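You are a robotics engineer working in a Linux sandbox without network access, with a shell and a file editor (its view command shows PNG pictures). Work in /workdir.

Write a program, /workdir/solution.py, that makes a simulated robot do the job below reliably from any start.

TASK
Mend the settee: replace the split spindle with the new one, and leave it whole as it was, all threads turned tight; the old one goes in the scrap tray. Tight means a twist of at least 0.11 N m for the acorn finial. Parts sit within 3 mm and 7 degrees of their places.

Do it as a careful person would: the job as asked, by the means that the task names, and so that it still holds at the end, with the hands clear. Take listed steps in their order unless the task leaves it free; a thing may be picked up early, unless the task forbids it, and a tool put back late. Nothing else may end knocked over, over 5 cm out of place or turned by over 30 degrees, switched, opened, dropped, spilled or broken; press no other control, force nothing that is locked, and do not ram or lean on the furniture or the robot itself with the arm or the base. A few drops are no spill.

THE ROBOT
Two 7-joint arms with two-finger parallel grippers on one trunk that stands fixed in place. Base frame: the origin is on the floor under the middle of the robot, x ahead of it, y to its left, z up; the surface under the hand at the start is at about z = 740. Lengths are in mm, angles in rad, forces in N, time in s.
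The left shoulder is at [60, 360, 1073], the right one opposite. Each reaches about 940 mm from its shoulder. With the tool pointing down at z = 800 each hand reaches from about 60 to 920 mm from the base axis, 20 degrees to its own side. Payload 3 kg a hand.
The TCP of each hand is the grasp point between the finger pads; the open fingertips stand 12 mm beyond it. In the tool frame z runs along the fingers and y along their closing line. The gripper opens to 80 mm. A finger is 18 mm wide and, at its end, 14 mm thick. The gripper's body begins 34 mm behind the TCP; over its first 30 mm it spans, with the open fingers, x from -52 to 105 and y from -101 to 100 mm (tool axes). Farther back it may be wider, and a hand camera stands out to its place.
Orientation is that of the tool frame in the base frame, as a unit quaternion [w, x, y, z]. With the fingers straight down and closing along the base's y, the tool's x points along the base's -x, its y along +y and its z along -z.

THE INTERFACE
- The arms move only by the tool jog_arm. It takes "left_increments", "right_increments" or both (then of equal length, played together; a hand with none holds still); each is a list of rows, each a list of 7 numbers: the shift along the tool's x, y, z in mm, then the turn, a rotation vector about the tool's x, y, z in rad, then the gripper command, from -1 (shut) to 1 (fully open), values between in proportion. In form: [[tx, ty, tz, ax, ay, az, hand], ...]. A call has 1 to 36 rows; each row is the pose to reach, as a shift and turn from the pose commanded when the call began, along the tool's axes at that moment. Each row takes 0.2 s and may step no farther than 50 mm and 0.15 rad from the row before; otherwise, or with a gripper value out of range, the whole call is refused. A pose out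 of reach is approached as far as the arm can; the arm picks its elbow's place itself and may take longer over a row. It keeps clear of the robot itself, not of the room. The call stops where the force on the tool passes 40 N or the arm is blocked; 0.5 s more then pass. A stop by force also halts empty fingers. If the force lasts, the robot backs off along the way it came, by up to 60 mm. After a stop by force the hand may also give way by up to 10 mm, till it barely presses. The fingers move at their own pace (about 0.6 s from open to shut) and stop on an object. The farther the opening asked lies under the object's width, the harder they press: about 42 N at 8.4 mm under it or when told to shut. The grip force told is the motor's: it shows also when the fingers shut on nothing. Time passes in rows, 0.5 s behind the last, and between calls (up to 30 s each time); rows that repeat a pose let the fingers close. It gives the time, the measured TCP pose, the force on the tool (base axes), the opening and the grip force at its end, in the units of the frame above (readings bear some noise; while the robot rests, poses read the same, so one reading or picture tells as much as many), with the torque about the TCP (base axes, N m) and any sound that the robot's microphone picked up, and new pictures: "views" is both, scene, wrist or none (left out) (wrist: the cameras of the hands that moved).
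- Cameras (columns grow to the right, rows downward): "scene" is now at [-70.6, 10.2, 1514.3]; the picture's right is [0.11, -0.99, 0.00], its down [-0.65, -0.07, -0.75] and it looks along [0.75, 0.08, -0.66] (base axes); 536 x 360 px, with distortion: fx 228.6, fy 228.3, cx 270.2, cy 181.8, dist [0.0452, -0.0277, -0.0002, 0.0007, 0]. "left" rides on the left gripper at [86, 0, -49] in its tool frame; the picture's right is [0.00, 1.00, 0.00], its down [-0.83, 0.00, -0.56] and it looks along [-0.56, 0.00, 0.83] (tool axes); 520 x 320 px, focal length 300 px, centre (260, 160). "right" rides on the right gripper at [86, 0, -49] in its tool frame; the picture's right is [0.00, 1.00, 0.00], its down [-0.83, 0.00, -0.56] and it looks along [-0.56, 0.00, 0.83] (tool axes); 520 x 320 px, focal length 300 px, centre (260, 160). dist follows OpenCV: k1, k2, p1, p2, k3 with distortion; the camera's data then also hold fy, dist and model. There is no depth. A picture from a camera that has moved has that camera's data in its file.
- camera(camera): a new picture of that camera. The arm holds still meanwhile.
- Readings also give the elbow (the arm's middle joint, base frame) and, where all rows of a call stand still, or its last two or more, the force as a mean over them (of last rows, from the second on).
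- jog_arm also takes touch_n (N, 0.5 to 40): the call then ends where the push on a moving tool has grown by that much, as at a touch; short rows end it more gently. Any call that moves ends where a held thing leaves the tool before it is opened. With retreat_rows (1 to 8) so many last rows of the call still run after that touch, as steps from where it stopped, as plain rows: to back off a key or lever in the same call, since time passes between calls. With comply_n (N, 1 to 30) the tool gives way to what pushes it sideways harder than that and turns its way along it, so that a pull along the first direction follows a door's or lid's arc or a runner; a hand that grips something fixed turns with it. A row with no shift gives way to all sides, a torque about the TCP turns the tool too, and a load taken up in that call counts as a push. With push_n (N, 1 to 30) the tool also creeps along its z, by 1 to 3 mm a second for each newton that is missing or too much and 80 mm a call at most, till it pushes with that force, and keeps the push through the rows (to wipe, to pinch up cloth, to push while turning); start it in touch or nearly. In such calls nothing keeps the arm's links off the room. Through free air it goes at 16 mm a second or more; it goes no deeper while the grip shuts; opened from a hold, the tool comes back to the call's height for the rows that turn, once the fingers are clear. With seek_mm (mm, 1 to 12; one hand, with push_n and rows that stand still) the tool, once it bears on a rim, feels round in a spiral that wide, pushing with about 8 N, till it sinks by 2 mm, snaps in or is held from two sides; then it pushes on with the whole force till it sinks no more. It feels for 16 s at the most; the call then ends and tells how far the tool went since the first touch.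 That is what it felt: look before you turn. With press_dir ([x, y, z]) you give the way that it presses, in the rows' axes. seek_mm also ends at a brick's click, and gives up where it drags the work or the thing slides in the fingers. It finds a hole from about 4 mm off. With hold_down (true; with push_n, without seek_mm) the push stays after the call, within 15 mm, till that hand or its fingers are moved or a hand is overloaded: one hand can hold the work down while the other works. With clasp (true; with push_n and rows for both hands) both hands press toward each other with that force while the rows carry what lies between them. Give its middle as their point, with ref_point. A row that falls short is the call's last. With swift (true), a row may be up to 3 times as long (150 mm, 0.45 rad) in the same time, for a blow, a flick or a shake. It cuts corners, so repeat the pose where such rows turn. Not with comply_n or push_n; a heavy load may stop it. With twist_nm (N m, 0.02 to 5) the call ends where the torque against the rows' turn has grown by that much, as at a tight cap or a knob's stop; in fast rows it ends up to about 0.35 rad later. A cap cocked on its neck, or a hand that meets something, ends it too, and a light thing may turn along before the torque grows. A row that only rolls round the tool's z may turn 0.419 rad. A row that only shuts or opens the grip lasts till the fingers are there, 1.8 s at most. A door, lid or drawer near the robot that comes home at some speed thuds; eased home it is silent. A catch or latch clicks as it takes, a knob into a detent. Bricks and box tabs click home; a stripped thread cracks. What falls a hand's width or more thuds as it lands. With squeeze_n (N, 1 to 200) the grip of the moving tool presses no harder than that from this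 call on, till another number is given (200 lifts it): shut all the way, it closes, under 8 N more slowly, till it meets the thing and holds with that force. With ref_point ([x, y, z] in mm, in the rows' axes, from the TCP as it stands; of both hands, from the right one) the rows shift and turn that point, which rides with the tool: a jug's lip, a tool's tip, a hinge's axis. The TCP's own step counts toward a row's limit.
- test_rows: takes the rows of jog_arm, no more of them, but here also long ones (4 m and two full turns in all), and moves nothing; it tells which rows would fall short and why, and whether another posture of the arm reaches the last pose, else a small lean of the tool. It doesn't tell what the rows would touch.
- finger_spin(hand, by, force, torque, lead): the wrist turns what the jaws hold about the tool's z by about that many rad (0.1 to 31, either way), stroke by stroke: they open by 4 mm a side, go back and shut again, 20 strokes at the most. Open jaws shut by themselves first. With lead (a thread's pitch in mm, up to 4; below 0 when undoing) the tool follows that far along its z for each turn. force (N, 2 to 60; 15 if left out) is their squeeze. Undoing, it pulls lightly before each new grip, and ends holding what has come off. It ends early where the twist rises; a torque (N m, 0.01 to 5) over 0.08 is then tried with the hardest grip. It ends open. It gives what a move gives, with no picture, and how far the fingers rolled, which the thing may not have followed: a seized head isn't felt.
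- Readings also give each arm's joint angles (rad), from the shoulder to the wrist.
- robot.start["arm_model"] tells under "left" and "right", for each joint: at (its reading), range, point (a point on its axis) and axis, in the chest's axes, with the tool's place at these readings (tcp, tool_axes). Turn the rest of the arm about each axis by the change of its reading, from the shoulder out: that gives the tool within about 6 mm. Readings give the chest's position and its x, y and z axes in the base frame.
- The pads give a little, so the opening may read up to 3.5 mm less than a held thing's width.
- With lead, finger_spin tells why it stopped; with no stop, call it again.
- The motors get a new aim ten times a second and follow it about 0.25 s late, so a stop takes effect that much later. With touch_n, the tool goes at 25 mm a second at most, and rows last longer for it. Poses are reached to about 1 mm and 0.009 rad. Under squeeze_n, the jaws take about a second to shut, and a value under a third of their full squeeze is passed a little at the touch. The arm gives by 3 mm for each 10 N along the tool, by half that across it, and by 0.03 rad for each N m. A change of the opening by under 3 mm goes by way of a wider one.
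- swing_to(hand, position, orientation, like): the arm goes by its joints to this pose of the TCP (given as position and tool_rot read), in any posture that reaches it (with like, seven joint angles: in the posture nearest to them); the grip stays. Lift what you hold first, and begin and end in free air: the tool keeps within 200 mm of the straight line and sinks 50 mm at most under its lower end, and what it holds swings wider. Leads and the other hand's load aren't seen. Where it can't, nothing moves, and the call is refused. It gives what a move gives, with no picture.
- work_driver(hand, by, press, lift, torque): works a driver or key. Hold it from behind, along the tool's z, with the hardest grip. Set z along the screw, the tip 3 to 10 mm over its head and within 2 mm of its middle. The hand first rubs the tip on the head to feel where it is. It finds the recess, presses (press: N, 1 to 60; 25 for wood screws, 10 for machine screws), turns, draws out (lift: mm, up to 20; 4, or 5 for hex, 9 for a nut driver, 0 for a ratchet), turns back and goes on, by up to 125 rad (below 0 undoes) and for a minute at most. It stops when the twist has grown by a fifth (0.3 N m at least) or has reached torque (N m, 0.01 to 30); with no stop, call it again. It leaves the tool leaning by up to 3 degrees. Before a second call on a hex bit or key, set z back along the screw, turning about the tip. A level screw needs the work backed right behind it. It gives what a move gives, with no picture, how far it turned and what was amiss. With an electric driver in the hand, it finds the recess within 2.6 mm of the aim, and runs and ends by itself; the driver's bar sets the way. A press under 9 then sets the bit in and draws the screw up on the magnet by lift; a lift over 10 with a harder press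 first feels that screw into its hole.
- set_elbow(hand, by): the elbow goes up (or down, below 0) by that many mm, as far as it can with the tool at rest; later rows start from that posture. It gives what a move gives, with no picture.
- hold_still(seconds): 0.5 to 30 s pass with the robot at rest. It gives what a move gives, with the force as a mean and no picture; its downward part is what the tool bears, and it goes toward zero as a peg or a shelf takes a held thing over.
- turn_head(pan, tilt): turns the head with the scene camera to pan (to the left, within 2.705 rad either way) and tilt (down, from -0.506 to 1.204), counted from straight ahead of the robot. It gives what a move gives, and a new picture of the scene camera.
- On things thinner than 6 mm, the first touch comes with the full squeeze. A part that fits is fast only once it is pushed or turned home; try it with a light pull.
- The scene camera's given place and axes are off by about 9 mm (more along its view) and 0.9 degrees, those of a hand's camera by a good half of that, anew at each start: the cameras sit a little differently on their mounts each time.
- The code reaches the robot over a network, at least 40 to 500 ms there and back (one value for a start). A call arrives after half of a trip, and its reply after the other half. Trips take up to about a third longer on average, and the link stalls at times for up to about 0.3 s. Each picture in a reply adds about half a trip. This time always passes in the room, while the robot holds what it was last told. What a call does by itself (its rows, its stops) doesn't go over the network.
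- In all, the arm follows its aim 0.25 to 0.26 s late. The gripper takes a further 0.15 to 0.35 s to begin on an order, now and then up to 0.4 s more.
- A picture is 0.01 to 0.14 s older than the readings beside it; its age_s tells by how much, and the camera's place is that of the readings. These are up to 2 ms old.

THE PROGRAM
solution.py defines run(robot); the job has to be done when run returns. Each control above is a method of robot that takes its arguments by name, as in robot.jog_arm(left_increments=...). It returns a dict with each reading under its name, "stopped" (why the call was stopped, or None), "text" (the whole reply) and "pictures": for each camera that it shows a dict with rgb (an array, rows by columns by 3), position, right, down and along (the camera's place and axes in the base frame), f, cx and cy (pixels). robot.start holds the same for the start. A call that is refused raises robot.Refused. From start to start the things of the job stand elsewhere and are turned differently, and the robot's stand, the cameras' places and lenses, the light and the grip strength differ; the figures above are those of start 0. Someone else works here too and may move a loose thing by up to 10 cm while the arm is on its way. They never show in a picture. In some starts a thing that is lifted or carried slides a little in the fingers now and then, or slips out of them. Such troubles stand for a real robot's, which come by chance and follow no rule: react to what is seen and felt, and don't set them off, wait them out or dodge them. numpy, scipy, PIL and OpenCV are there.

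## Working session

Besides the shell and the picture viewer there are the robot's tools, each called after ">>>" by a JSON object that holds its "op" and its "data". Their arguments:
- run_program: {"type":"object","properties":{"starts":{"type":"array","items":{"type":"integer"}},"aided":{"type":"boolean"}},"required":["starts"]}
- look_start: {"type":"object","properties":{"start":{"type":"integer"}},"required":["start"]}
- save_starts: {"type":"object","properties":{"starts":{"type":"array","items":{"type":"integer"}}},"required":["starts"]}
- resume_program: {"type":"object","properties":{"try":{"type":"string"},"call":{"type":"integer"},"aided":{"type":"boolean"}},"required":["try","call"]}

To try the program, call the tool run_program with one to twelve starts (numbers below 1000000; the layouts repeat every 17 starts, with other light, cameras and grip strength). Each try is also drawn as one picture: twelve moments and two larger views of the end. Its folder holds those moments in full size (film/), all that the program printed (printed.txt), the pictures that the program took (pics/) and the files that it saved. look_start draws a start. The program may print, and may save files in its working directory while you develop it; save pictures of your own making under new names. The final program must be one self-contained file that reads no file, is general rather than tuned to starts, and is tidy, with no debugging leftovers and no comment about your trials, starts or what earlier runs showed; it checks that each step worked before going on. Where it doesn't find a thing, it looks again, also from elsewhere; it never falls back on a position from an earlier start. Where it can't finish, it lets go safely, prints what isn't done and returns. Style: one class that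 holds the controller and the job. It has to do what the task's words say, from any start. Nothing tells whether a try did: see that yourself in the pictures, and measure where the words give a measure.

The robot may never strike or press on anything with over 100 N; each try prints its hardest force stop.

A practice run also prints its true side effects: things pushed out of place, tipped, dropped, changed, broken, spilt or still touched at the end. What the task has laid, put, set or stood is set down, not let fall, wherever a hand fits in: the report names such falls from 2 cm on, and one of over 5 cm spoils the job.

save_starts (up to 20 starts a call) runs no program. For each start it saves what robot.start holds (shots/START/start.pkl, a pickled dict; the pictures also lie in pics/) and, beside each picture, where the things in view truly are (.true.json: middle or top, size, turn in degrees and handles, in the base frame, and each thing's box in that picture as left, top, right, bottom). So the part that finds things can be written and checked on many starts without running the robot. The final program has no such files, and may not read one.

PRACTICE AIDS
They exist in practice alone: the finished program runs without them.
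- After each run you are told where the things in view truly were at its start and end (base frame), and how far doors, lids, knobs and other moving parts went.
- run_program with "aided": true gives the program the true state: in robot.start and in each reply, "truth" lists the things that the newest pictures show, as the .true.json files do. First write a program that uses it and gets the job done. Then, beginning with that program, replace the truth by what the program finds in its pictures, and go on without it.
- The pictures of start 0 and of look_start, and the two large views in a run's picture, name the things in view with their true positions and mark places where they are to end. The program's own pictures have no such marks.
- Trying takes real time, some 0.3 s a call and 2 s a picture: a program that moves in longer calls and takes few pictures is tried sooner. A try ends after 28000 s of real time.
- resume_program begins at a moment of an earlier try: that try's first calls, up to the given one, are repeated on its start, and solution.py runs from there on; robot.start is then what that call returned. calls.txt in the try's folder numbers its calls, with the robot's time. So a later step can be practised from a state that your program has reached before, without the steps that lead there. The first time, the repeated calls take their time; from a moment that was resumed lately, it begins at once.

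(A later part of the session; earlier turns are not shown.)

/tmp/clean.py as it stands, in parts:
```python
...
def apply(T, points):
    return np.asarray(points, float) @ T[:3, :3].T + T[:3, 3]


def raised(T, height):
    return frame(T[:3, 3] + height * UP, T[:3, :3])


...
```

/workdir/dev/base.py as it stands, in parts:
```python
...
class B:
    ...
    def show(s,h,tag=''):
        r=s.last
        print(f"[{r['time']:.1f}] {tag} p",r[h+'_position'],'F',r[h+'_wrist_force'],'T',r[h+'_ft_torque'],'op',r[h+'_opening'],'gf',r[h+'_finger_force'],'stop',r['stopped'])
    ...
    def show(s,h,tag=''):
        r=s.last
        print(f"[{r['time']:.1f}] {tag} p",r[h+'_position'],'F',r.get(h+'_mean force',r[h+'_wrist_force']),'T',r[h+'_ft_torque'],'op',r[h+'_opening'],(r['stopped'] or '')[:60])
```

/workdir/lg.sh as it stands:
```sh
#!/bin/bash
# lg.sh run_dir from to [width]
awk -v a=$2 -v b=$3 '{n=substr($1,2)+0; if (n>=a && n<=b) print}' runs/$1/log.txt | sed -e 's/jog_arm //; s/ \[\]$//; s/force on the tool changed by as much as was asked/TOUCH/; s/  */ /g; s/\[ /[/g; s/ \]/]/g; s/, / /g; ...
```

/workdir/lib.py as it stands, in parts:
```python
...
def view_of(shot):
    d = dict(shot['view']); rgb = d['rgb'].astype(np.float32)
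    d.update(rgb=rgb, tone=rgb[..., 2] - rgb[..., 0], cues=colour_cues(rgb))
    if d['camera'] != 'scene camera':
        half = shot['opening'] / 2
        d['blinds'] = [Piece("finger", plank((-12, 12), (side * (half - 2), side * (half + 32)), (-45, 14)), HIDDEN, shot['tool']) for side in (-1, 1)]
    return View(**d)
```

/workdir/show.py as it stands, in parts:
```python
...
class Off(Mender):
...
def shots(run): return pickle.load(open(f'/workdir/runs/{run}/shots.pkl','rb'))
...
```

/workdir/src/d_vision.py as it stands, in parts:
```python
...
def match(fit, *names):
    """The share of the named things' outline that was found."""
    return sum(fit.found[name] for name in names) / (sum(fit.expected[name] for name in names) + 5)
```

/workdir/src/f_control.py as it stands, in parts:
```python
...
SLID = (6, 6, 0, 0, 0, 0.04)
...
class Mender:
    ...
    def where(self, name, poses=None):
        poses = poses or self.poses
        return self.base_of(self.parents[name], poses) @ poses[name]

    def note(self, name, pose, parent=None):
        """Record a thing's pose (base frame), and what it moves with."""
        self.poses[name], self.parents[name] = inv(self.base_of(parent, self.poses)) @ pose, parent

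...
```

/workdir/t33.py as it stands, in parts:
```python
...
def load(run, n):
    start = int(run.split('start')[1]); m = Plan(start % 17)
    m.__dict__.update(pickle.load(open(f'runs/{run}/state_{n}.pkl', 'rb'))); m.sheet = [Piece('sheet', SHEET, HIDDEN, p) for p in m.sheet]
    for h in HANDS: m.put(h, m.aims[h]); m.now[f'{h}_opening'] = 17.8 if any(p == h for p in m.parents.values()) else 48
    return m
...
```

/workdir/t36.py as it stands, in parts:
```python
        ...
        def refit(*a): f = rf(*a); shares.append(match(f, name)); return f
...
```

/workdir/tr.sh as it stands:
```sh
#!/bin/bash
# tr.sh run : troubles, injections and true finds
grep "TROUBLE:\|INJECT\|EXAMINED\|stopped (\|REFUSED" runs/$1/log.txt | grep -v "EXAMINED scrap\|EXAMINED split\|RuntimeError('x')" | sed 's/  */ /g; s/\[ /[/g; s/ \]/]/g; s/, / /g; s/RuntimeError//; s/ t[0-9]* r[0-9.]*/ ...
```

```bash
cd /workdir; ./lg.sh 038_start1034 280 315 220; grep -l "" /dev/null; for r in runs/03[3478]_*; do grep -H "refit 1v" $r/log.txt | grep "| new spindle[^|]*m0.[0-5][0-9]*/[0-9]* | settee\|finial[^|]*m0.[0-5][0-9]*/[0-9]* | settee" | cut -c1-200; done
```

```text
#283 t593 r14.3 search_part 3v new spindle 0.5s [(1.0 array([365. -187. 748.]))]
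#283 t593 r14.3 refit 3v 0.4s settee 0.81 | new spindle [364.3 -187.7 747.2] r[-120. 14.3 120.1] m0.95/289
#283 t593 r14.3 EXAMINED new spindle True [364.3 -187.7 747.2] tilt 90 local [158.9 -120.9 8.4] [('spindle' [364.0 -187.0 750.0] 90)]
#283 t593 r14.3 crowding new spindle 401p 0.3s {inf: 3 1.0: 2 0.5: 3 0.0: 4}
#283 t593 r14.3 route 2 legs 0.2s
#285 t598 r14.4 grasp new spindle left [364.3 -187.7 755.2] closing 76 z [0.0 -0.0 -1.0] op 33
#286 t599 r14.4 route 2 legs 0.3s
#289 t604 r14.4 refit 1v 0.2s settee 0.33 | new spindle [364.2 -187.1 747.2] r[-120.1 14.2 120.1] m0.93/129
#294 t611 r14.5 left [363.7 -187.1 755.6] F [0.3 -0.1 0.3] T [-0.03 0.04 -0.01] op 33.2 w-1.64 
#295 t612 r14.5 left [363.6 -187.0 755.6] F [0.1 -0.7 0.1] T [-0.01 0.01 0.05] op 17.6 w-1.64 
#296 t614 r14.5 left [363.4 -187.5 835.6] F [0.1 0.0 -0.1] T [0.0 0.01 0.0] op 17.6 w-1.63 
#296 t614 r14.5 ===== R1 state saved
#296 t614 r14.5 route 2 legs 0.9s
#299 t621 r14.6 left [453.3 -183.4 906.2] F [0.6 -0.2 -0.9] T [0.03 -0.03 0.02] op 17.6 w-0.33 
#300 t621 r14.6 TRUE in hand spindle [-0.2 0. 5.7] tilt 180 est [-0.6 0. 8.4] tilt 0.2
#300 t621 r14.7 likeliest new spindle 0.0 0.1 0.3 0.1 0.0 0.0 0.0 0.0
#300 t621 r14.7 refit 1v 1.6s settee 0.92 | new spindle [-6.1 0.3 9.7] r[-127.2 0.2 -127.3] m0.13/47 | settee [549.9 -117.6 738.8] r[-0. -0. -121.6] m0.92/468
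#301 t626 r14.7 left [450.8 -185.3 872.4] F [-0.5 0.2 -0.7] T [0.0 -0.06 0.02] op 17.6 w-0.37 
#302 t627 r14.7 left [451.0 -185.5 872.9] F [-0.8 0.5 0.0] T [-0.01 -0.03 0.0] op 17.6 w-0.37 
#303 t628 r14.7 left [451.5 -184.2 873.0] F [-0.3 0.7 -0.2] T [-0.01 -0.05 0.02] op 17.6 w-0.37 
#304 t629 r14.7 left [451.4 -184.3 873.0] F [-0.4 0.2 -0.1] T [0.01 0.01 -0.02] op 17.6 w-0.37 
#305 t629 r14.7 TRUE in hand spindle [-0. 0.1 5.6] tilt 180 est [-6.1 0.3 9.7] tilt 0.1
#305 t629 r14.8 likeliest new spindle 0.4 0.5 0.1 0.0 0.0 0.0 0.0 0.0
#305 t629 r14.8 refit 1v 1.0s settee 0.84 | new spindle [-7.3 1. 10.3] r[-126.7 0.2 -127.8] m0.35/47 | settee [549.9 -117.7 738.8] r[-0. -0. -121.5] m0.90/632
#306 t632 r14.9 left [451.2 -184.6 870.8] F [0.0 -0.1 -0.1] T [0.0 -0.01 0.04] op 17.6 w-0.37 
#307 t635 r14.9 left [451.9 -184.7 858.4] F [-0.6 1.6 0.1] T [0.0 -0.03 -0.01] op 17.6 w-0.39 row 11 (left TOUCH
#311 t641 r15.1 refit 1v 0.9s settee 0.79 | settee [550.1 -115.8 738.8] r[-0. -0. -121.5] m0.96/347
#313 t644 r15.2 refit 2v 2.3s settee 0.98 | settee [550.2 -115.8 738.8] r[-0. -0. -121.8] m0.98/866 | crest rail d[0.2 0. 0.2] m0.96/263 | right bobbin d[0. 0. 0.7] m0.84/83 | right arm rest d[-0.1 1.3 -0.7] r[-1.8 3.5 5
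#313 t644 r15.2 TROUBLE: RuntimeError('it does not stand in the seat') ['fit_new_spindle']
#313 t644 r15.2 ===== TROUBLE state saved
#315 t650 r15.2 left [359.5 -180.7 1046.4] F [-0.5 -0.1 -0.9] T [0.0 -0.02 -0.01] op 47.7 w-2.22 
runs/033_start79/log.txt:#243 t485 r12.0 refit 1v 0.4s settee 0.98 | new spindle [2.6 0.1 6.2] r[152.7   0.1  94.8] m0.07/69 | settee [620.  -32.8 738.9] r[  -0.   -0. -112.] m0.97/224
runs/034_start86/log.txt:#242 t527 r13.0 refit 1v 0.7s settee 0.95 | right finial [-0.4 -0.3 -0.9] r[  68.7 -165.9   -0.6] m0.42/35 | settee [646.1  80.4 739.8] r[  0.    0.  -58.9] m0.64/31
runs/034_start88/log.txt:#256 t499 r13.4 refit 1v 1.3s settee 0.94 | right finial [ 0.9 -0.6 -1.3] r[ -34.6 -175.8   -0. ] m0.51/42 | settee [415.2  21.  737.9] r[ -0.  -0. -96.] m0.92/170
runs/038_start1034/log.txt:#300 t621 r14.7 refit 1v 1.6s settee 0.92 | new spindle [-6.1  0.3  9.7] r[-127.2    0.2 -127.3] m0.13/47 | settee [ 549.9 -117.6  738.8] r[  -0.    -0.  -121.6] m0.92/468
runs/038_start1034/log.txt:#305 t629 r14.8 refit 1v 1.0s settee 0.84 | new spindle [-7.3  1.  10.3] r[-126.7    0.2 -127.8] m0.35/47 | settee [ 549.9 -117.7  738.8] r[  -0.    -0.  -121.5] m0.90/632
runs/038_start1041/log.txt:#336 t625 r16.1 refit 1v 2.1s settee 0.79 | new spindle [2.  0.2 5. ] r[-142.7    0.1 -109.5] m0.10/68 | settee [476.1   8.1 739.5] r[ -0.   -0.  -93.9] m0.85/526
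runs/038_start1041/log.txt:#341 t631 r16.3 refit 1v 0.9s settee 0.88 | new spindle [4.3 1.2 3.7] r[-144.3    0.1 -107.4] m0.42/68 | settee [476.3   8.1 739.5] r[ -0.   -0.  -93.9] m0.88/522
runs/038_start1042/log.txt:#343 t654 r16.1 refit 1v 1.0s settee 0.98 | new spindle [-3.6 -0.5  9.3] r[152.2  -0.2  96.1] m0.43/56 | settee [587.3  11.4 739.2] r[  0.    0.  -79.3] m0.97/212
```

```bash
cd /workdir; cat lib.py; for a in "033_start79 240 252" "038_start1041 333 345" "038_start1042 340 352"; do ./lg.sh $a 200 | grep "refit 1v\|TRUE\|likel"; echo; done; python3 show.py 038_start1034 300,305 1.5; cp v/show.png v/a.png; python3 show.py 033_start79 243,248 1.5; cp v/show.png v/b.png; python3 show.py 038_start1041 336,341 1.5; python3 -c "
import cv2,numpy as np
cv2.imwrite('v/show.png',np.vstack([cv2.imread('v/'+n+'.png') for n in ('a','b','show')]))"
```

```text
import pickle,sys,time,glob,json,os
exec(''.join(open(f).read() for f in sorted(glob.glob('/workdir/src/*.py'))))
np.set_printoptions(precision=2,suppress=True,linewidth=170)
def truth(s):
    T={}
    for f in glob.glob(f'/workdir/shots/{s}/pics/*.true.json'):
        for t in json.load(open(f))['things']:
            if t['name']=='spindle' and t['centre'][2]>800: continue
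            T[t['name']]=t
    return T
def view_of(shot):
    d = dict(shot['view']); rgb = d['rgb'].astype(np.float32)
    d.update(rgb=rgb, tone=rgb[..., 2] - rgb[..., 0], cues=colour_cues(rgb))
    if d['camera'] != 'scene camera':
        half = shot['opening'] / 2
        d['blinds'] = [Piece("finger", plank((-12, 12), (side * (half - 2), side * (half + 32)), (-45, 14)), HIDDEN, shot['tool']) for side in (-1, 1)]
    return View(**d)
#243 t485 r12.0 likeliest new spindle 0.1 0.0 0.0 0.0 0.0 0.1 0.0 0.2
#243 t485 r12.0 refit 1v 0.4s settee 0.98 | new spindle [2.6 0.1 6.2] r[152.7 0.1 94.8] m0.07/69 | settee [620. -32.8 738.9] r[-0. -0. -112.] m0.97/224
#245 t488 r12.1 likeliest new spindle 0.1 0.1 0.5 0.5 0.5 0.5 0.4 0.3
#245 t488 r12.1 refit 1v 0.6s settee 0.95 | new spindle [-1.5 -0.2 6.5] r[153.2 0.1 94.] m0.62/67 | settee [619.6 -32.6 738.9] r[-0. -0. -111.9] m0.95/261
#251 t500 r12.3 refit 1v 0.4s settee 0.92 | settee [619.1 -33.1 738.9] r[-0. -0. -112.3] m0.90/360

#336 t625 r16.0 TRUE in hand spindle [2.4 -0.1 6.6] tilt 180 est [3. 0. 6.5] tilt 0.2
#336 t625 r16.1 likeliest new spindle 0.1 0.1 0.1 0.0 0.0 0.0 0.0 0.0
#336 t625 r16.1 refit 1v 2.1s settee 0.79 | new spindle [2. 0.2 5.] r[-142.7 0.1 -109.5] m0.10/68 | settee [476.1 8.1 739.5] r[-0. -0. -93.9] m0.85/526
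#341 t631 r16.2 TRUE in hand spindle [2. 0.2 7.1] tilt 179 est [2. 0.2 5.] tilt 0.1
#341 t631 r16.3 likeliest new spindle 0.1 0.1 0.0 0.0 0.0 0.0 0.1 0.1
#341 t631 r16.3 refit 1v 0.9s settee 0.88 | new spindle [4.3 1.2 3.7] r[-144.3 0.1 -107.4] m0.42/68 | settee [476.3 8.1 739.5] r[-0. -0. -93.9] m0.88/522

#343 t654 r16.0 TRUE in hand spindle [4.3 -0.1 3.8] tilt 0 est [3.5 0. 7.] tilt 0.3
#343 t654 r16.1 likeliest new spindle 0.2 0.3 0.5 0.5 0.5 0.4 0.4 0.4
#343 t654 r16.1 refit 1v 1.0s settee 0.98 | new spindle [-3.6 -0.5 9.3] r[152.2 -0.2 96.1] m0.43/56 | settee [587.3 11.4 739.2] r[0. 0. -79.3] m0.97/212
#348 t660 r16.2 TRUE in hand spindle [4. -0.2 4.] tilt 1 est [-3.6 -0.5 9.3] tilt 0.4
#348 t660 r16.2 likeliest new spindle 0.4 0.4 0.3 0.3 0.3 0.2 0.1 0.1
#348 t660 r16.2 refit 1v 0.8s settee 0.88 | new spindle [0.6 -0.8 5.6] r[151.2 -0.2 97.6] m0.78/49 | settee [587.3 11.4 739.2] r[0. 0. -79.3] m0.89/223
```

View /workdir/v/show.png

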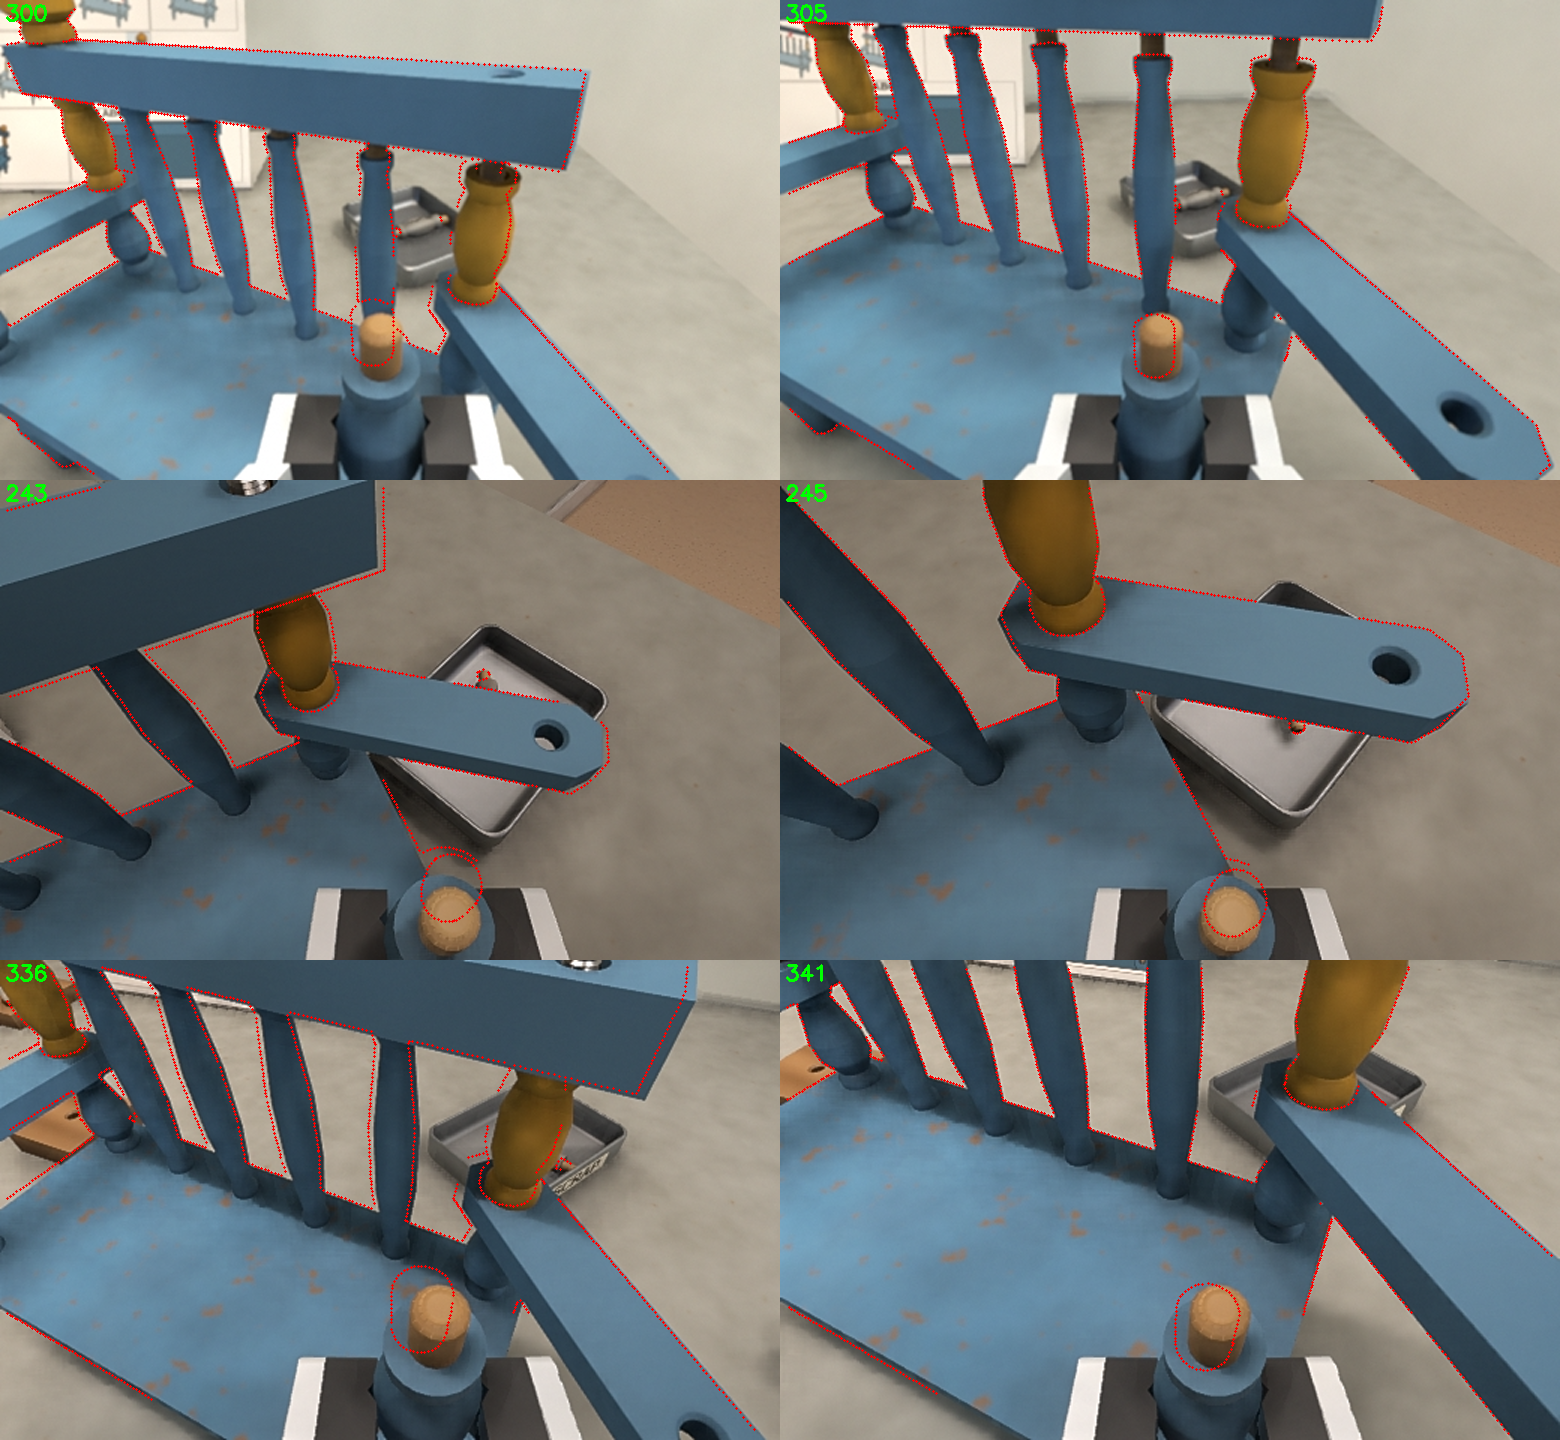

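```bash
cd /workdir; cat > t39.py <<'E'
from show import *
import re
from multiprocessing import Pool
def lik(m, name, poses, views, spread, reaches):
    shares = []; outs=[]
    for pose in poses:
        m.note(name, pose, m.parents[name])
        shares.append(match(m.refit(views, {name: spread}, reaches), name)); outs.append(m.where(name))
    shares[0] += 0.15
    return np.argmax(shares), outs
def variant(m, name, view, v):
    poses=[raised(m.where(name), -drop) for drop in (0, *range(3, 17, 2))]
    if v==0: spread, reaches, G, keep = (1,.5,1,0,0,0), (5,2), (2,.3,2,0,.03,0), False
    if v==1: spread, reaches, G, keep = (1,1.5,1,0,0,0), (8,4,2), (2,1,2,0,.03,0), False
    if v==2: spread, reaches, G, keep = (1,1.5,1,0,0,0), (8,4,2), (2,1,2,0,.03,0), True
    if v==3: spread, reaches, G, keep = (1,1.5,1,0,0,0), (10,5,2), (1.5,1,1.5,0,.03,0), True
    k,outs=lik(m,name,poses,[view],spread,reaches)
    m.note(name, outs[k] if keep else poses[k], m.hand)
    f=m.refit([view], {name:G,'settee':SLID})
    return match(f,name), k
def job(run):
    log=open(f'runs/{run}/log.txt').read()
    ns={int(a):b for a,b in re.findall(r'#(\d+) \S+ \S+ likeliest (new spindle|\w+ finial)',log)}
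    try: S=[s for s in shots(run) if s['n'] in ns]
    except Exception: return []
    out=[]; last={}
    for s in S:
        name=ns[s['n']]; view=view_of(s); row=[]
        tr=[t for t in s['truth'] or [] if 'centre' in t and name.split()[-1] in t['name'] and norm(t['centre']-Off(s).where(name)[:3,3])<45]
        for v in range(4):
            m=Off(s)
            if (name,v) in last and s['n']-last[name,v][0]<12: m.poses[name]=last[name,v][1]
            mt,k=variant(m,name,view,v); last[name,v]=(s['n'],m.poses[name].copy())
            c=apply(m.where(name),(0,0,-2.5 if 'finial' in name else 0))
            e=(c-tr[0]['centre']) if tr else np.full(3,np.nan)
            row.append((mt,k,*e,m.poses[name][1,3]))
        out.append((run,s['n'],name,np.array(row)))
    return out
if __name__=='__main__':
    runs=[r for r in sorted(os.listdir('runs')) if r[:3] in ('033','034','037','038')]
    R=sum(Pool(2).map(job,runs),[]); pickle.dump(R,open('/tmp/t39.pkl','wb'))
E
time OMP_NUM_THREADS=1 python3 t39.py; python3 - <<'E'
import pickle,numpy as np
np.set_printoptions(precision=2,suppress=True,linewidth=170)
R=pickle.load(open('/tmp/t39.pkl','rb'))
for kind in ('spindle','finial'):
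    A=np.array([r[3] for r in R if kind in r[2]]); print(kind,A.shape)
    print(' match mean',A[...,0].mean(0),'min',A[...,0].min(0),'n<.6',(A[...,0]<.6).sum(0))
    h=np.hypot(A[...,2],A[...,3]); print(' horiz',np.nanmean(h,0),np.nanmax(h,0),' z',np.nanmean(A[...,4],0),np.nanstd(A[...,4],0),np.nanmax(abs(A[...,4]),0), 'y',A[...,5].std(0),abs(A[...,5]).max(0), (~np.isnan(h[:,0])).sum())
for r in R:
    a=r[3]
    if a[:,0].min()<.6 or np.nanmax(np.append(np.hypot(a[:,2],a[:,3]),0))>2 or np.nanmax(np.append(abs(a[:,4]),0))>3 or np.ptp(a[:,1])>0: print(r[:3],'m',a[:,0],'k',a[:,1],'h',np.hypot(a[:,2],a[:,3]),'z',a[:,4])
E
```

```text
spindle (78, 4, 6)
 match mean [0.8  0.86 0.86 0.87] min [0.07 0.35 0.17 0.61] n<.6 [6 2 3 0]
 horiz [1.98 1.92 1.99 1.94] [4.74 5.77 6.29 5.88]  z [-1.73 -1.13 -1.06 -1.23] [2.24 0.49 0.57 0.49] [9.43 2.29 2.14 2.21] y [0.54 0.71 0.68 0.71] [1.68 2.45 2.14 2.47] 30
finial (44, 4, 6)
 match mean [0.85 0.87 0.88 0.88] min [0.42 0.73 0.73 0.71] n<.6 [2 0 0 0]
 horiz [nan nan nan nan] [nan nan nan nan]  z [nan nan nan nan] [nan nan nan nan] [nan nan nan nan] y [0.42 0.54 0.54 0.54] [1.   1.22 1.24 1.26] 0
('033_start73', 205, 'new spindle') m [0.89 0.89 0.91 0.89] k [1. 0. 0. 0.] h [nan nan nan nan] z [nan nan nan nan]
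('033_start73', 277, 'right finial') m [0.88 0.83 0.84 0.85] k [2. 0. 0. 0.] h [nan nan nan nan] z [nan nan nan nan]
('033_start79', 243, 'new spindle') m [0.07 0.47 0.45 0.61] k [0. 7. 7. 4.] h [nan nan nan nan] z [nan nan nan nan]
('033_start79', 245, 'new spindle') m [0.62 0.35 0.35 0.64] k [2. 0. 0. 0.] h [nan nan nan nan] z [nan nan nan nan]
('034_start86', 242, 'right finial') m [0.42 0.82 0.87 0.87] k [0. 0. 0. 0.] h [nan nan nan nan] z [nan nan nan nan]
('034_start88', 256, 'right finial') m [0.51 0.73 0.73 0.71] k [0. 0. 0. 0.] h [nan nan nan nan] z [nan nan nan nan]
('037_start1020', 332, 'new spindle') m [0.79 0.83 0.83 0.83] k [1. 0. 0. 0.] h [0.64 0.71 0.67 0.7 ] z [-1.22 -1.16 -1.19 -1.19]
('037_start1021', 298, 'new spindle') m [0.78 0.78 0.79 0.78] k [0. 0. 0. 0.] h [2.69 2.67 2.77 2.64] z [-1.18 -1.18 -1.2  -1.18]
('037_start1021', 307, 'new spindle') m [0.75 0.79 0.76 0.78] k [0. 0. 0. 0.] h [2.9  2.88 3.05 2.88] z [-1.06 -1.07 -1.06 -1.07]
('037_start1031', 267, 'new spindle') m [0.95 0.94 0.93 0.93] k [1. 0. 0. 0.] h [0.52 0.35 0.31 0.31] z [-0.89 -0.7  -0.7  -0.71]
('038_start1034', 300, 'new spindle') m [0.13 0.91 0.91 0.91] k [2. 1. 1. 1.] h [3.96 1.75 1.69 1.74] z [-5.98 -2.29 -2.14 -2.21]
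('038_start1034', 305, 'new spindle') m [0.35 0.91 0.91 0.91] k [0. 0. 0. 0.] h [4.74 1.68 1.7  1.68] z [-7.31 -2.01 -2.01 -1.99]
('038_start1035', 361, 'new spindle') m [0.82 0.82 0.87 0.87] k [0. 0. 0. 0.] h [3.44 3.59 3.8  3.7 ] z [-1.01 -1.03 -1.05 -1.05]
('038_start1035', 366, 'new spindle') m [0.87 0.87 0.87 0.87] k [0. 0. 0. 0.] h [3.56 3.74 3.74 3.67] z [-1.92 -1.94 -1.95 -1.94]
('038_start1035', 375, 'new spindle') m [0.85 0.88 0.87 0.87] k [0. 0. 0. 0.] h [4.09 4.19 4.53 4.35] z [-1.56 -1.58 -1.61 -1.59]
('038_start1036', 412, 'new spindle') m [0.79 0.92 0.92 0.92] k [1. 0. 0. 0.] h [2.07 2.23 2.18 2.22] z [-1.75 -0.78 -0.78 -0.75]
('038_start1036', 417, 'new spindle') m [0.93 0.93 0.93 0.93] k [0. 0. 0. 0.] h [2.5  2.55 2.6  2.61] z [-0.87 -0.79 -0.7  -0.7 ]
('038_start1037', 277, 'new spindle') m [0.74 0.85 0.9  0.89] k [1. 0. 0. 0.] h [2.32 2.9  3.49 3.15] z [-1.24 -0.9  -0.96 -0.93]
('038_start1037', 281, 'new spindle') m [0.62 0.8  0.83 0.78] k [0. 0. 0. 0.] h [2.55 4.07 4.9  4.09] z [-1.65 -1.17 -1.18 -1.18]
('038_start1037', 289, 'new spindle') m [0.73 0.91 0.9  0.9 ] k [0. 0. 0. 0.] h [4.31 5.77 6.29 5.88] z [-1.47 -0.98 -0.99 -0.98]
('038_start1038', 308, 'new spindle') m [0.91 0.9  0.9  0.91] k [1. 0. 0. 1.] h [1.82 1.65 1.66 1.86] z [-1.49 -0.56 -0.93 -1.6 ]
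('038_start1038', 313, 'new spindle') m [0.89 0.9  0.9  0.89] k [0. 0. 0. 0.] h [1.87 1.74 1.76 2.06] z [-1.4  -0.95 -1.19 -1.86]
('038_start1041', 336, 'new spindle') m [0.1  0.93 0.17 0.93] k [0. 0. 0. 2.] h [1.68 2.72 2.33 2.74] z [ 0.06 -1.95  0.86 -2.18]
('038_start1041', 341, 'new spindle') m [0.42 0.93 0.93 0.93] k [0. 0. 0. 0.] h [2.93 2.21 2.23 2.22] z [ 3.11 -1.38 -1.44 -1.38]
('038_start1042', 343, 'new spindle') m [0.43 0.92 0.92 0.92] k [4. 0. 0. 0.] h [1.6  0.59 0.58 0.46] z [-9.43 -1.1  -1.06 -1.34]
('038_start1042', 348, 'new spindle') m [0.78 0.9  0.9  0.91] k [0. 0. 0. 0.] h [0.59 0.82 0.79 0.63] z [-3.75 -0.62 -0.66 -1.04]
('038_start1045', 262, 'new spindle') m [0.93 0.93 0.93 0.93] k [1. 1. 1. 0.] h [0.36 0.36 0.36 0.42] z [-1.21 -1.21 -1.21 -1.21]
real	8m28.399s
user	16m32.429s
sys	0m3.535s
<stdin>:7: RuntimeWarning: Mean of empty slice
<stdin>:7: RuntimeWarning: All-NaN slice encountered
numpy/lib/_nanfunctions_impl.py:2015: RuntimeWarning: Degrees of freedom <= 0 for slice.
  var = nanvar(a, axis=axis, dtype=dtype, out=out, ddof=ddof,
```

```bash
cd /workdir; diff -r src old/src_038 && echo same; ./lg.sh 038_start1037 270 300 190 | grep -v "route\|swing_to"; echo; ./lg.sh 038_start1035 358 382 190 | grep -v "route\|swing_to"
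```

```text
same
#270 t567 r14.7 left [492.8 329.8 756.9] F [0.4 -0.1 1.1] T [0.0 -0.03 -0.03] op 33.2 w-1.12 
#271 t569 r14.7 left [492.9 330.1 757.0] F [-0.3 -0.6 0.5] T [-0.03 -0.01 -0.02] op 17.7 w-1.12 
#272 t570 r14.7 left [492.4 330.1 836.2] F [0.0 0.1 -0.6] T [-0.02 -0.02 0.0] op 17.8 w-1.28 
#272 t570 r14.7 ===== R1 state saved
#276 t580 r14.8 left [658.6 -41.8 905.8] F [-0.3 0.1 -0.6] T [0.01 0.0 -0.01] op 17.7 w-2.54 
#277 t580 r14.8 TRUE in hand spindle [-4.5 0.3 6.4] tilt 179 est [-6.1 0. 5.9] tilt 0.0
#277 t580 r14.9 likeliest new spindle 0.4 0.7 0.3 0.1 0.2 0.2 0.0 0.0
#277 t580 r14.9 refit 1v 0.6s settee 0.82 | new spindle [-5.3 -0.7 8.7] r[-0.2 -137.5 0.3] m0.74/63 | settee [660.5 72.2 738.5] r[0. 0. -65.7] m0.82/559
#278 t583 r14.9 left [656.2 -41.3 869.4] F [-0.4 -0.5 1.2] T [0.02 0.01 0.0] op 17.7 w-2.64 
#279 t584 r14.9 left [657.8 -41.7 868.9] F [-0.2 0.4 -0.6] T [0.0 -0.03 -0.04] op 17.7 w-2.66 
#280 t585 r14.9 left [657.9 -41.6 869.2] F [-1.2 -0.4 -0.5] T [0.02 -0.03 -0.05] op 17.7 w-2.66 
#281 t585 r15.0 TRUE in hand spindle [-5.3 -0. 6.5] tilt 178 est [-5.3 -0.7 8.7] tilt 0.2
#281 t585 r15.0 likeliest new spindle 0.6 0.2 0.1 0.1 0.1 0.0 0.0 0.0
#281 t585 r15.0 refit 1v 0.5s settee 0.87 | new spindle [-5.9 -0.7 9.4] r[-0.2 -137. 0.3] m0.62/68 | settee [661. 72.2 738.5] r[0. 0. -65.5] m0.87/751
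#282 t589 r15.0 left [657.7 -41.6 866.4] F [-0.8 -0.2 0.9] T [-0.01 0.0 -0.02] op 17.7 w-2.68 
#283 t592 r15.1 left [657.8 -41.6 855.5] F [-0.1 -0.9 0.2] T [-0.03 0.0 -0.05] op 17.7 w-2.70 row 10 (left TOUCH
#284 t593 r15.1 left [657.7 -41.5 863.3] F [-0.4 -0.2 0.4] T [-0.01 -0.02 -0.02] op 17.7 w-2.68 
#285 t594 r15.1 left [657.9 -41.4 869.7] F [0.2 -0.3 -0.3] T [0.01 0.0 0.03] op 17.7 w-2.67 
#286 t595 r15.2 left [657.7 -41.5 869.9] F [0.2 0.3 0.1] T [0.0 0.0 0.01] op 17.7 w-2.67 
#287 t596 r15.2 left [657.4 -40.9 869.4] F [0.5 0.0 -0.6] T [0.0 0.02 0.0] op 17.7 w-2.65 
#288 t597 r15.2 left [657.6 -41.8 869.4] F [-0.1 -0.1 0.2] T [0.02 -0.01 0.0] op 17.7 w-2.65 
#289 t597 r15.2 TRUE in hand spindle [-4.6 0.4 6.2] tilt 178 est [-5.9 -0.7 9.4] tilt 0.4
#289 t597 r15.3 likeliest new spindle 0.7 0.3 0.2 0.1 0.1 0.0 0.0 0.0
#289 t597 r15.3 refit 1v 1.4s settee 0.87 | new spindle [-6.7 -0.8 10.1] r[-0.2 -136.9 0.3] m0.73/70 | settee [661.1 72. 738.5] r[0. 0. -65.2] m0.87/765
#290 t600 r15.3 left [656.5 -40.7 865.8] F [-0.8 0.3 0.0] T [0.01 -0.03 0.01] op 18.0 w-2.68 
#291 t601 r15.3 left [656.4 -40.7 865.9] F [-0.3 0.2 0.3] T [0.0 -0.01 -0.01] op 17.9 w-2.68 
#292 t602 r15.3 left [658.1 -41.4 866.6] F [-0.6 0.8 -0.4] T [0.0 0.0 0.0] op 17.9 w-2.68 
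#293 t604 r15.3 left [656.8 -42.0 866.7] F [0.0 0.3 0.7] T [-0.02 0.0 0.01] op 17.5 w-2.68 
#294 t607 r15.4 left [657.7 -41.3 848.5] F [-1.2 3.1 11.6] T [0.04 0.02 -0.01] op 17.7 w-2.72 
#298 t613 r15.5 refit 1v 0.8s settee 0.75 | settee [660.7 71.9 738.5] r[0. 0. -65.8] m0.92/379
#300 t616 r15.6 refit 2v 2.5s settee 0.95 | settee [660.6 72.1 738.5] r[0. 0. -65.8] m0.94/942 | crest rail d[0.2 0. 0.1] r[0. -0. 0.] m0.95/308 | right bobbin d[0. 0. 0.9] m0.77/85 | right 
#300 t616 r15.6 ===== fit the new spindle state saved

#359 t644 r17.0 left [646.3 -75.4 904.5] F [0.1 -0.1 0.1] T [0.01 -0.02 0.0] op 17.8 w-2.43 
#360 t644 r17.0 left [647.7 -75.6 904.7] F [-0.5 0.1 0.9] T [0.04 0.0 -0.03] op 17.8 w-2.42 
#361 t644 r17.0 TRUE in hand spindle [-4.2 -0.2 3.3] tilt 0 est [-6.9 0. 5.3] tilt 0.1
#361 t644 r17.1 likeliest new spindle 0.8 0.7 0.3 0.2 0.1 0.1 0.0 0.0
#361 t644 r17.1 refit 1v 0.4s settee 0.80 | new spindle [-6.1 0.2 6.3] r[0.4 -139.4 -0.1] m0.82/44 | settee [721. 15.3 738.2] r[-0. -0. -104.8] m0.81/638
#362 t647 r17.1 left [646.9 -76.7 867.1] F [0.1 -1.0 -0.1] T [0.04 -0.01 0.03] op 17.8 w-2.50 
#363 t648 r17.1 left [646.6 -75.5 866.9] F [-0.5 0.1 -0.2] T [-0.06 -0.01 0.0] op 17.8 w-2.49 
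#364 t649 r17.1 left [647.3 -75.7 866.8] F [-0.8 0.7 0.0] T [-0.03 0.01 -0.01] op 17.8 w-2.50 
#365 t650 r17.1 left [647.0 -76.1 866.9] F [0.2 -0.3 0.3] T [-0.01 0.01 0.03] op 17.8 w-2.50 
#366 t650 r17.1 TRUE in hand spindle [-4.5 0.2 2.4] tilt 1 est [-6.1 0.2 6.3] tilt 0.2
#366 t650 r17.2 likeliest new spindle 0.9 0.3 0.2 0.1 0.0 0.0 0.0 0.0
#366 t650 r17.2 refit 1v 1.1s settee 0.86 | new spindle [-5.9 0.2 6.2] r[0.4 -139.1 -0.1] m0.87/49 | settee [721.8 15.3 738.2] r[-0. -0. -104.7] m0.86/541
#367 t652 r17.2 left [648.0 -76.0 864.9] F [-0.3 -0.5 0.8] T [-0.02 -0.01 0.02] op 17.8 w-2.50 
#368 t653 r17.2 left [648.1 -76.1 864.5] F [-0.4 0.3 -0.4] T [0.01 -0.01 0.02] op 17.8 w-2.50 
#369 t654 r17.2 left [646.9 -76.1 863.2] F [0.4 0.4 0.6] T [-0.02 -0.03 0.02] op 17.8 w-2.50 
#370 t654 r17.2 left [648.1 -76.0 863.4] F [0.2 0.2 -0.2] T [0.01 0.03 0.0] op 17.8 w-2.51 
#371 t657 r17.3 left [648.7 -76.1 853.5] F [-0.4 -0.6 0.8] T [0.02 -0.02 0.01] op 17.8 w-2.54 row 11 (left TOUCH
#372 t658 r17.3 left [648.8 -74.8 862.4] F [0.6 0.2 0.5] T [-0.01 -0.01 -0.01] op 17.8 w-2.52 
#373 t659 r17.3 left [646.9 -75.8 867.4] F [-0.8 -0.5 0.7] T [-0.02 0.05 0.0] op 17.8 w-2.49 
#374 t660 r17.4 left [647.9 -75.9 867.0] F [-0.4 -0.3 -0.2] T [-0.01 0.01 0.0] op 17.8 w-2.51 
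#375 t660 r17.4 TRUE in hand spindle [-4.5 0. 2.6] tilt 1 est [-5.9 0.2 6.2] tilt 0.3
#375 t660 r17.4 likeliest new spindle 0.8 0.3 0.2 0.1 0.0 0.0 0.0 0.0
#375 t660 r17.4 refit 1v 0.9s settee 0.87 | new spindle [-6.6 0.2 6.4] r[0.4 -139.5 -0.1] m0.85/48 | settee [721. 14.6 738.2] r[-0. -0. -104.9] m0.87/546
#376 t662 r17.4 left [645.8 -76.8 863.4] F [0.0 -0.5 0.0] T [0.0 0.02 -0.01] op 17.8 w-2.50 
#377 t662 r17.4 left [645.9 -76.7 863.5] F [-0.7 -0.2 0.7] T [-0.02 0.0 0.0] op 17.8 w-2.50 
#378 t666 r17.6 left [646.0 -76.5 845.8] F [1.5 1.5 11.7] T [0.04 -0.04 -0.01] op 17.8 w-2.56 
#382 t671 r17.7 refit 1v 1.2s settee 0.92 | settee [718.9 14.7 738.2] r[-0. -0. -105.5] m0.89/361
```

```bash
cd /workdir; ./tr.sh 038_start1033 200; echo; ./tr.sh 038_start1041 200; echo; ./tr.sh 038_start1042 200; cat t36.py
```

```text
#199 INJECT drop ['new spindle'] from [506. 216. 880.7] local [-265. -21.7 142.] 4
#217 EXAMINED new spindle True [508.3 281.8 747.6] tilt 90 local [-330.2 -12.5 8.9] [('spindle' [509.0 282.0 750.0] 90)]
#227 INJECT drop ['new spindle'] from [462.5 217.5 891.9] local [-269.9 -63.6 153.2] 4
#245 EXAMINED new spindle False [450.1 189.7 752.8] tilt 90 local [-243.3 -78.4 14.] [('spindle' [447.0 191.0 772.0] 90)]
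#252 EXAMINED new spindle False [517. 64.6 832.5] tilt 90 local [-113.1 -22. 93.7] [('spindle' [447.0 191.0 772.0] 90)]
#263 EXAMINED new spindle False [641.1 -261.6 748.4] tilt 90 local [222.2 74.6 9.7] []
#270 EXAMINED new spindle False [639. -295.2 748.5] tilt 90 local [255.5 69.7 9.7] []
#279 EXAMINED new spindle False [640.7 -260.5 748.8] tilt 90 local [221.1 74.3 10.] []
#287 EXAMINED new spindle True [610.2 21.9 857.] tilt 0 local [-62.9 67.3 118.3] []
#291 TROUBLE: ('no hand can get at the new spindle') ['round' 'fetch' 'move_aside']
#308 EXAMINED new spindle False [451.2 188.6 751.2] tilt 90 local [-242.2 -78.5 12.4] [('spindle' [447.0 191.0 772.0] 90)]
#314 EXAMINED new spindle True [450.6 190.4 752.4] tilt 90 local [-244. -79. 13.6] [('spindle' [447.0 191.0 772.0] 90)]
#347 EXAMINED new spindle True [449.9 189. 752.9] tilt 90 local [-290.7 -56.7 14.1] [('spindle' [447.0 191.0 772.0] 90)]
#350 TROUBLE: ('the new spindle is not where it was') ['round' 'fetch' 'move_aside' 'pick_up' 'reach_for' 'reach_for']
#367 EXAMINED new spindle True [450.3 191.1 753.2] tilt 90 local [-292.6 -54.9 14.5] [('spindle' [447.0 191.0 772.0] 90)]
#375 TROUBLE: ('the new spindle is not where it was') ['round' 'fetch' 'move_aside' 'pick_up' 'reach_for' 'reach_for']

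#205 INJECT drop ['new spindle'] from [458.3 -140.9 970.4] local [147.4 -13. 230.9] 3
#224 EXAMINED new spindle True [416.9 -136.7 749.5] tilt 90 local [144.3 -53.8 10.1] [('spindle' [416.0 -137.0 750.0] 90)]
#252 EXAMINED new spindle True [354.5 -29.1 750.1] tilt 90 local [39.2 -120.5 10.7] [('spindle' [353.0 -29.0 749.0] 90)]
#262 TROUBLE: ('no hand can get there') ['round' 'bring_over_seat' 'bring_over_seat' 'choose']
#285 EXAMINED new spindle True [351.5 -231.2 748.2] tilt 90 local [249.1 -109.6 8.8] [('spindle' [351.0 -231.0 749.0] 90)]
#298 INJECT drop ['new spindle'] from [351.5 -236.1 892.5] local [254. -109.3 153.] 2
#317 EXAMINED new spindle True [339.1 -274.2 749.6] tilt 90 local [292.6 -119.5 10.1] [('spindle' [338.0 -274.0 750.0] 90)]
#330 REFUSED swing_to it found no way there; nothing moved
#402 INJECT drop ['right finial'] from [569.3 -275.8 909.4] local [279.9 113.7 169.9] 2
#420 EXAMINED right finial True [568.6 -274.9 759.4] tilt 0 local [278.9 112.3 20.] [('finial' [568.0 -275.0 757.0] 0)]
#430 INJECT drop ['right finial'] from [560.1 -220.1 986.3] local [224.9 99.8 246.8] 4
#448 EXAMINED right finial True [557.2 -207.3 759.7] tilt 0 local [211.9 97.2 20.2] [('finial' [557.0 -207.0 757.0] 0)]
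#459 INJECT drop ['right finial'] from [561.7 -206.3 846.9] local [210.6 101.6 107.4] 4
#478 EXAMINED right finial True [577. -204.5 758.4] tilt 0 local [207.5 116.7 19.] [('finial' [576.0 -205.0 757.0] 0)]
#503 EXAMINED right finial True [592.2 -288.1 758.3] tilt 0 local [289.7 138.4 18.9] [('finial' [592.0 -288.0 757.0] 0)]
#514 INJECT drop ['right finial'] from [539.4 -217. 942.5] local [222.8 80.2 203.] 4
#534 EXAMINED right finial True [530.8 -209.3 759.7] tilt 0 local [216.3 70.8 20.2] [('finial' [530.0 -209.0 757.0] 0)]
#562 EXAMINED right finial True [618.8 -290. 758.8] tilt 0 local [289.9 164.7 19.4] [('finial' [618.0 -290.0 757.0] 0)]

#209 INJECT drop ['new spindle'] from [611.8 207. 928.1] local [-188. 62.3 188.9] 4
#227 EXAMINED new spindle True [545.6 205.5 749.2] tilt 90 local [-199.6 -3.5 10.] [('spindle' [546.0 206.0 750.0] 90)]
#256 EXAMINED new spindle True [367.8 39.8 749.3] tilt 90 local [-70. -209.2 10.] [('spindle' [367.0 41.0 749.0] 90)]
#269 INJECT drop ['new spindle'] from [543.1 -118.8 912.] local [118.6 -66.6 172.8] 0
#288 EXAMINED new spindle True [438.1 -136.8 747.9] tilt 90 local [116.6 -173.3 8.7] [('spindle' [438.0 -136.0 750.0] 90)]
#299 TROUBLE: ('no hand can get there') ['fit_new_spindle' 'bring_over_seat' 'bring_over_seat' 'choose']
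#304 TROUBLE: ('no hand can get there') ['fit_new_spindle' 'bring_over_seat' 'bring_over_seat' 'choose']
#309 TROUBLE: ('no hand can get there') ['fit_new_spindle' 'bring_over_seat' 'bring_over_seat' 'choose']
#331 EXAMINED new spindle True [432.6 -197.4 747.] tilt 90 local [175.1 -190.2 7.8] [('spindle' [432.0 -197.0 749.0] 90)]
#404 INJECT drop ['right finial'] from [641.3 -108.3 1031.3] local [126.2 31.3 292.1] 0
#424 EXAMINED right finial False [677.6 -168.8 755.2] tilt 94 local [192.3 55.6 15.9] [('finial' [673.0 -172.0 759.0] 74)]
#447 EXAMINED right finial False [813.2 479. 754.] tilt 133 local [-419.4 308.3 14.8] []
#453 EXAMINED right finial False [774.2 477.9 755.1] tilt 85 local [-425.4 269.8 15.9] []
#459 EXAMINED right finial False [821.7 540.9 753.5] tilt 136 local [-478.6 328.1 14.2] []
#465 EXAMINED right finial False [772. 541.1 753.] tilt 136 local [-488. 279.3 13.8] []
#486 EXAMINED right finial False [581.6 106.5 836.2] tilt 135 local [-96. 12. 96.9] []
#486 TROUBLE: ('the right finial is nowhere to be seen') ['round' 'find']
#504 EXAMINED right finial False [765.6 485.9 750.6] tilt 133 local [-434.8 264. 11.4] []
#511 EXAMINED right finial False [821.2 483.3 752.5] tilt 143 local [-421.9 318.2 13.2] []
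#517 EXAMINED right finial False [772.2 487.8 753.9] tilt 137 local [-435.4 270.9 14.6] []
#529 EXAMINED right finial False [680.5 -173.4 753.] tilt 136 local [197.5 58.6 13.7] [('finial' [673.0 -172.0 759.0] 74)]
#549 EXAMINED right finial False [821.5 541. 753.] tilt 137 local [-478.6 329.2 13.7] []
#561 TROUBLE: ('the right finial is nowhere to be seen') ['round' 'find']
#578 EXAMINED right finial False [807.8 477.5 754.] tilt 100 local [-418.9 303. 14.8] []
#584 EXAMINED right finial False [774. 484.4 752.9] tilt 134 local [-431.8 271. 13.7] []
#596 EXAMINED right finial True [675.2 -171. 758.2] tilt 82 local [194.2 53.3 18.9] [('finial' [673.0 -172.0 759.0] 74)]
#632 EXAMINED right finial False [678.8 -176.8 752.] tilt 135 local [246.1 34.5 12.7] [('finial' [673.0 -172.0 759.0] 74)]
#655 EXAMINED right finial False [811.2 521. 753.9] tilt 91 local [-386.6 357.4 14.6] []
#661 EXAMINED right finial False [773.4 479. 752.7] tilt 132 local [-356.8 309.3 13.4] []
#667 EXAMINED right finial False [762.5 491.2 753.1] tilt 92 local [-371.6 302.3 13.8] []
#673 EXAMINED right finial False [772.3 540.9 753.4] tilt 135 local [-416.6 325.6 14.2] []
#679 EXAMINED right finial False [774.3 485.4 751.4] tilt 139 local [-362.8 311.9 12.2] []
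#691 TROUBLE: ('the right finial is nowhere to be seen') ['round' 'fetch' 'move_aside' 'find']
from show import *
import re
runs = sorted(os.path.basename(p) for p in glob.glob('runs/037_start*'))
for run in runs[int(sys.argv[1])::2]:
    L = [l for l in open(f'runs/{run}/log.txt') if re.search(r'EXAMINED \w+ finial True', l) and 'tilt 0 ' not in l]
    if not L: continue
    S = shots(run)
    for l in L[:5]:
        n = int(l.split()[0][1:]); name = re.search(r'\w+ finial', l).group(0); i = max(j for j, s in enumerate(S) if s['n'] <= n)
        m = Off(S[i]); m.table = m.where('settee')[2, 3]; t = time.time()
        shares = []; rf = m.refit
        def refit(*a): f = rf(*a); shares.append(match(f, name)); return f
        m.refit = refit
        ok = m.follow_part(name, [view_of(s) for s in S[i - 2:i + 1]]); T = m.where(name)
        print(run[9:], n, ok, len(shares), round(max(shares), 2), T[:3, 3].round(1), 'tilt', round(np.degrees(np.arccos(T[2, 2]))), 'foot', round(m.foot_of(name)[2] - m.table, 1), '| old', re.sub(r' +', ' ', l.split('True')[1].split('local')[0]), l.split("('acorn finial',")[-1].strip(), flush=True)
```

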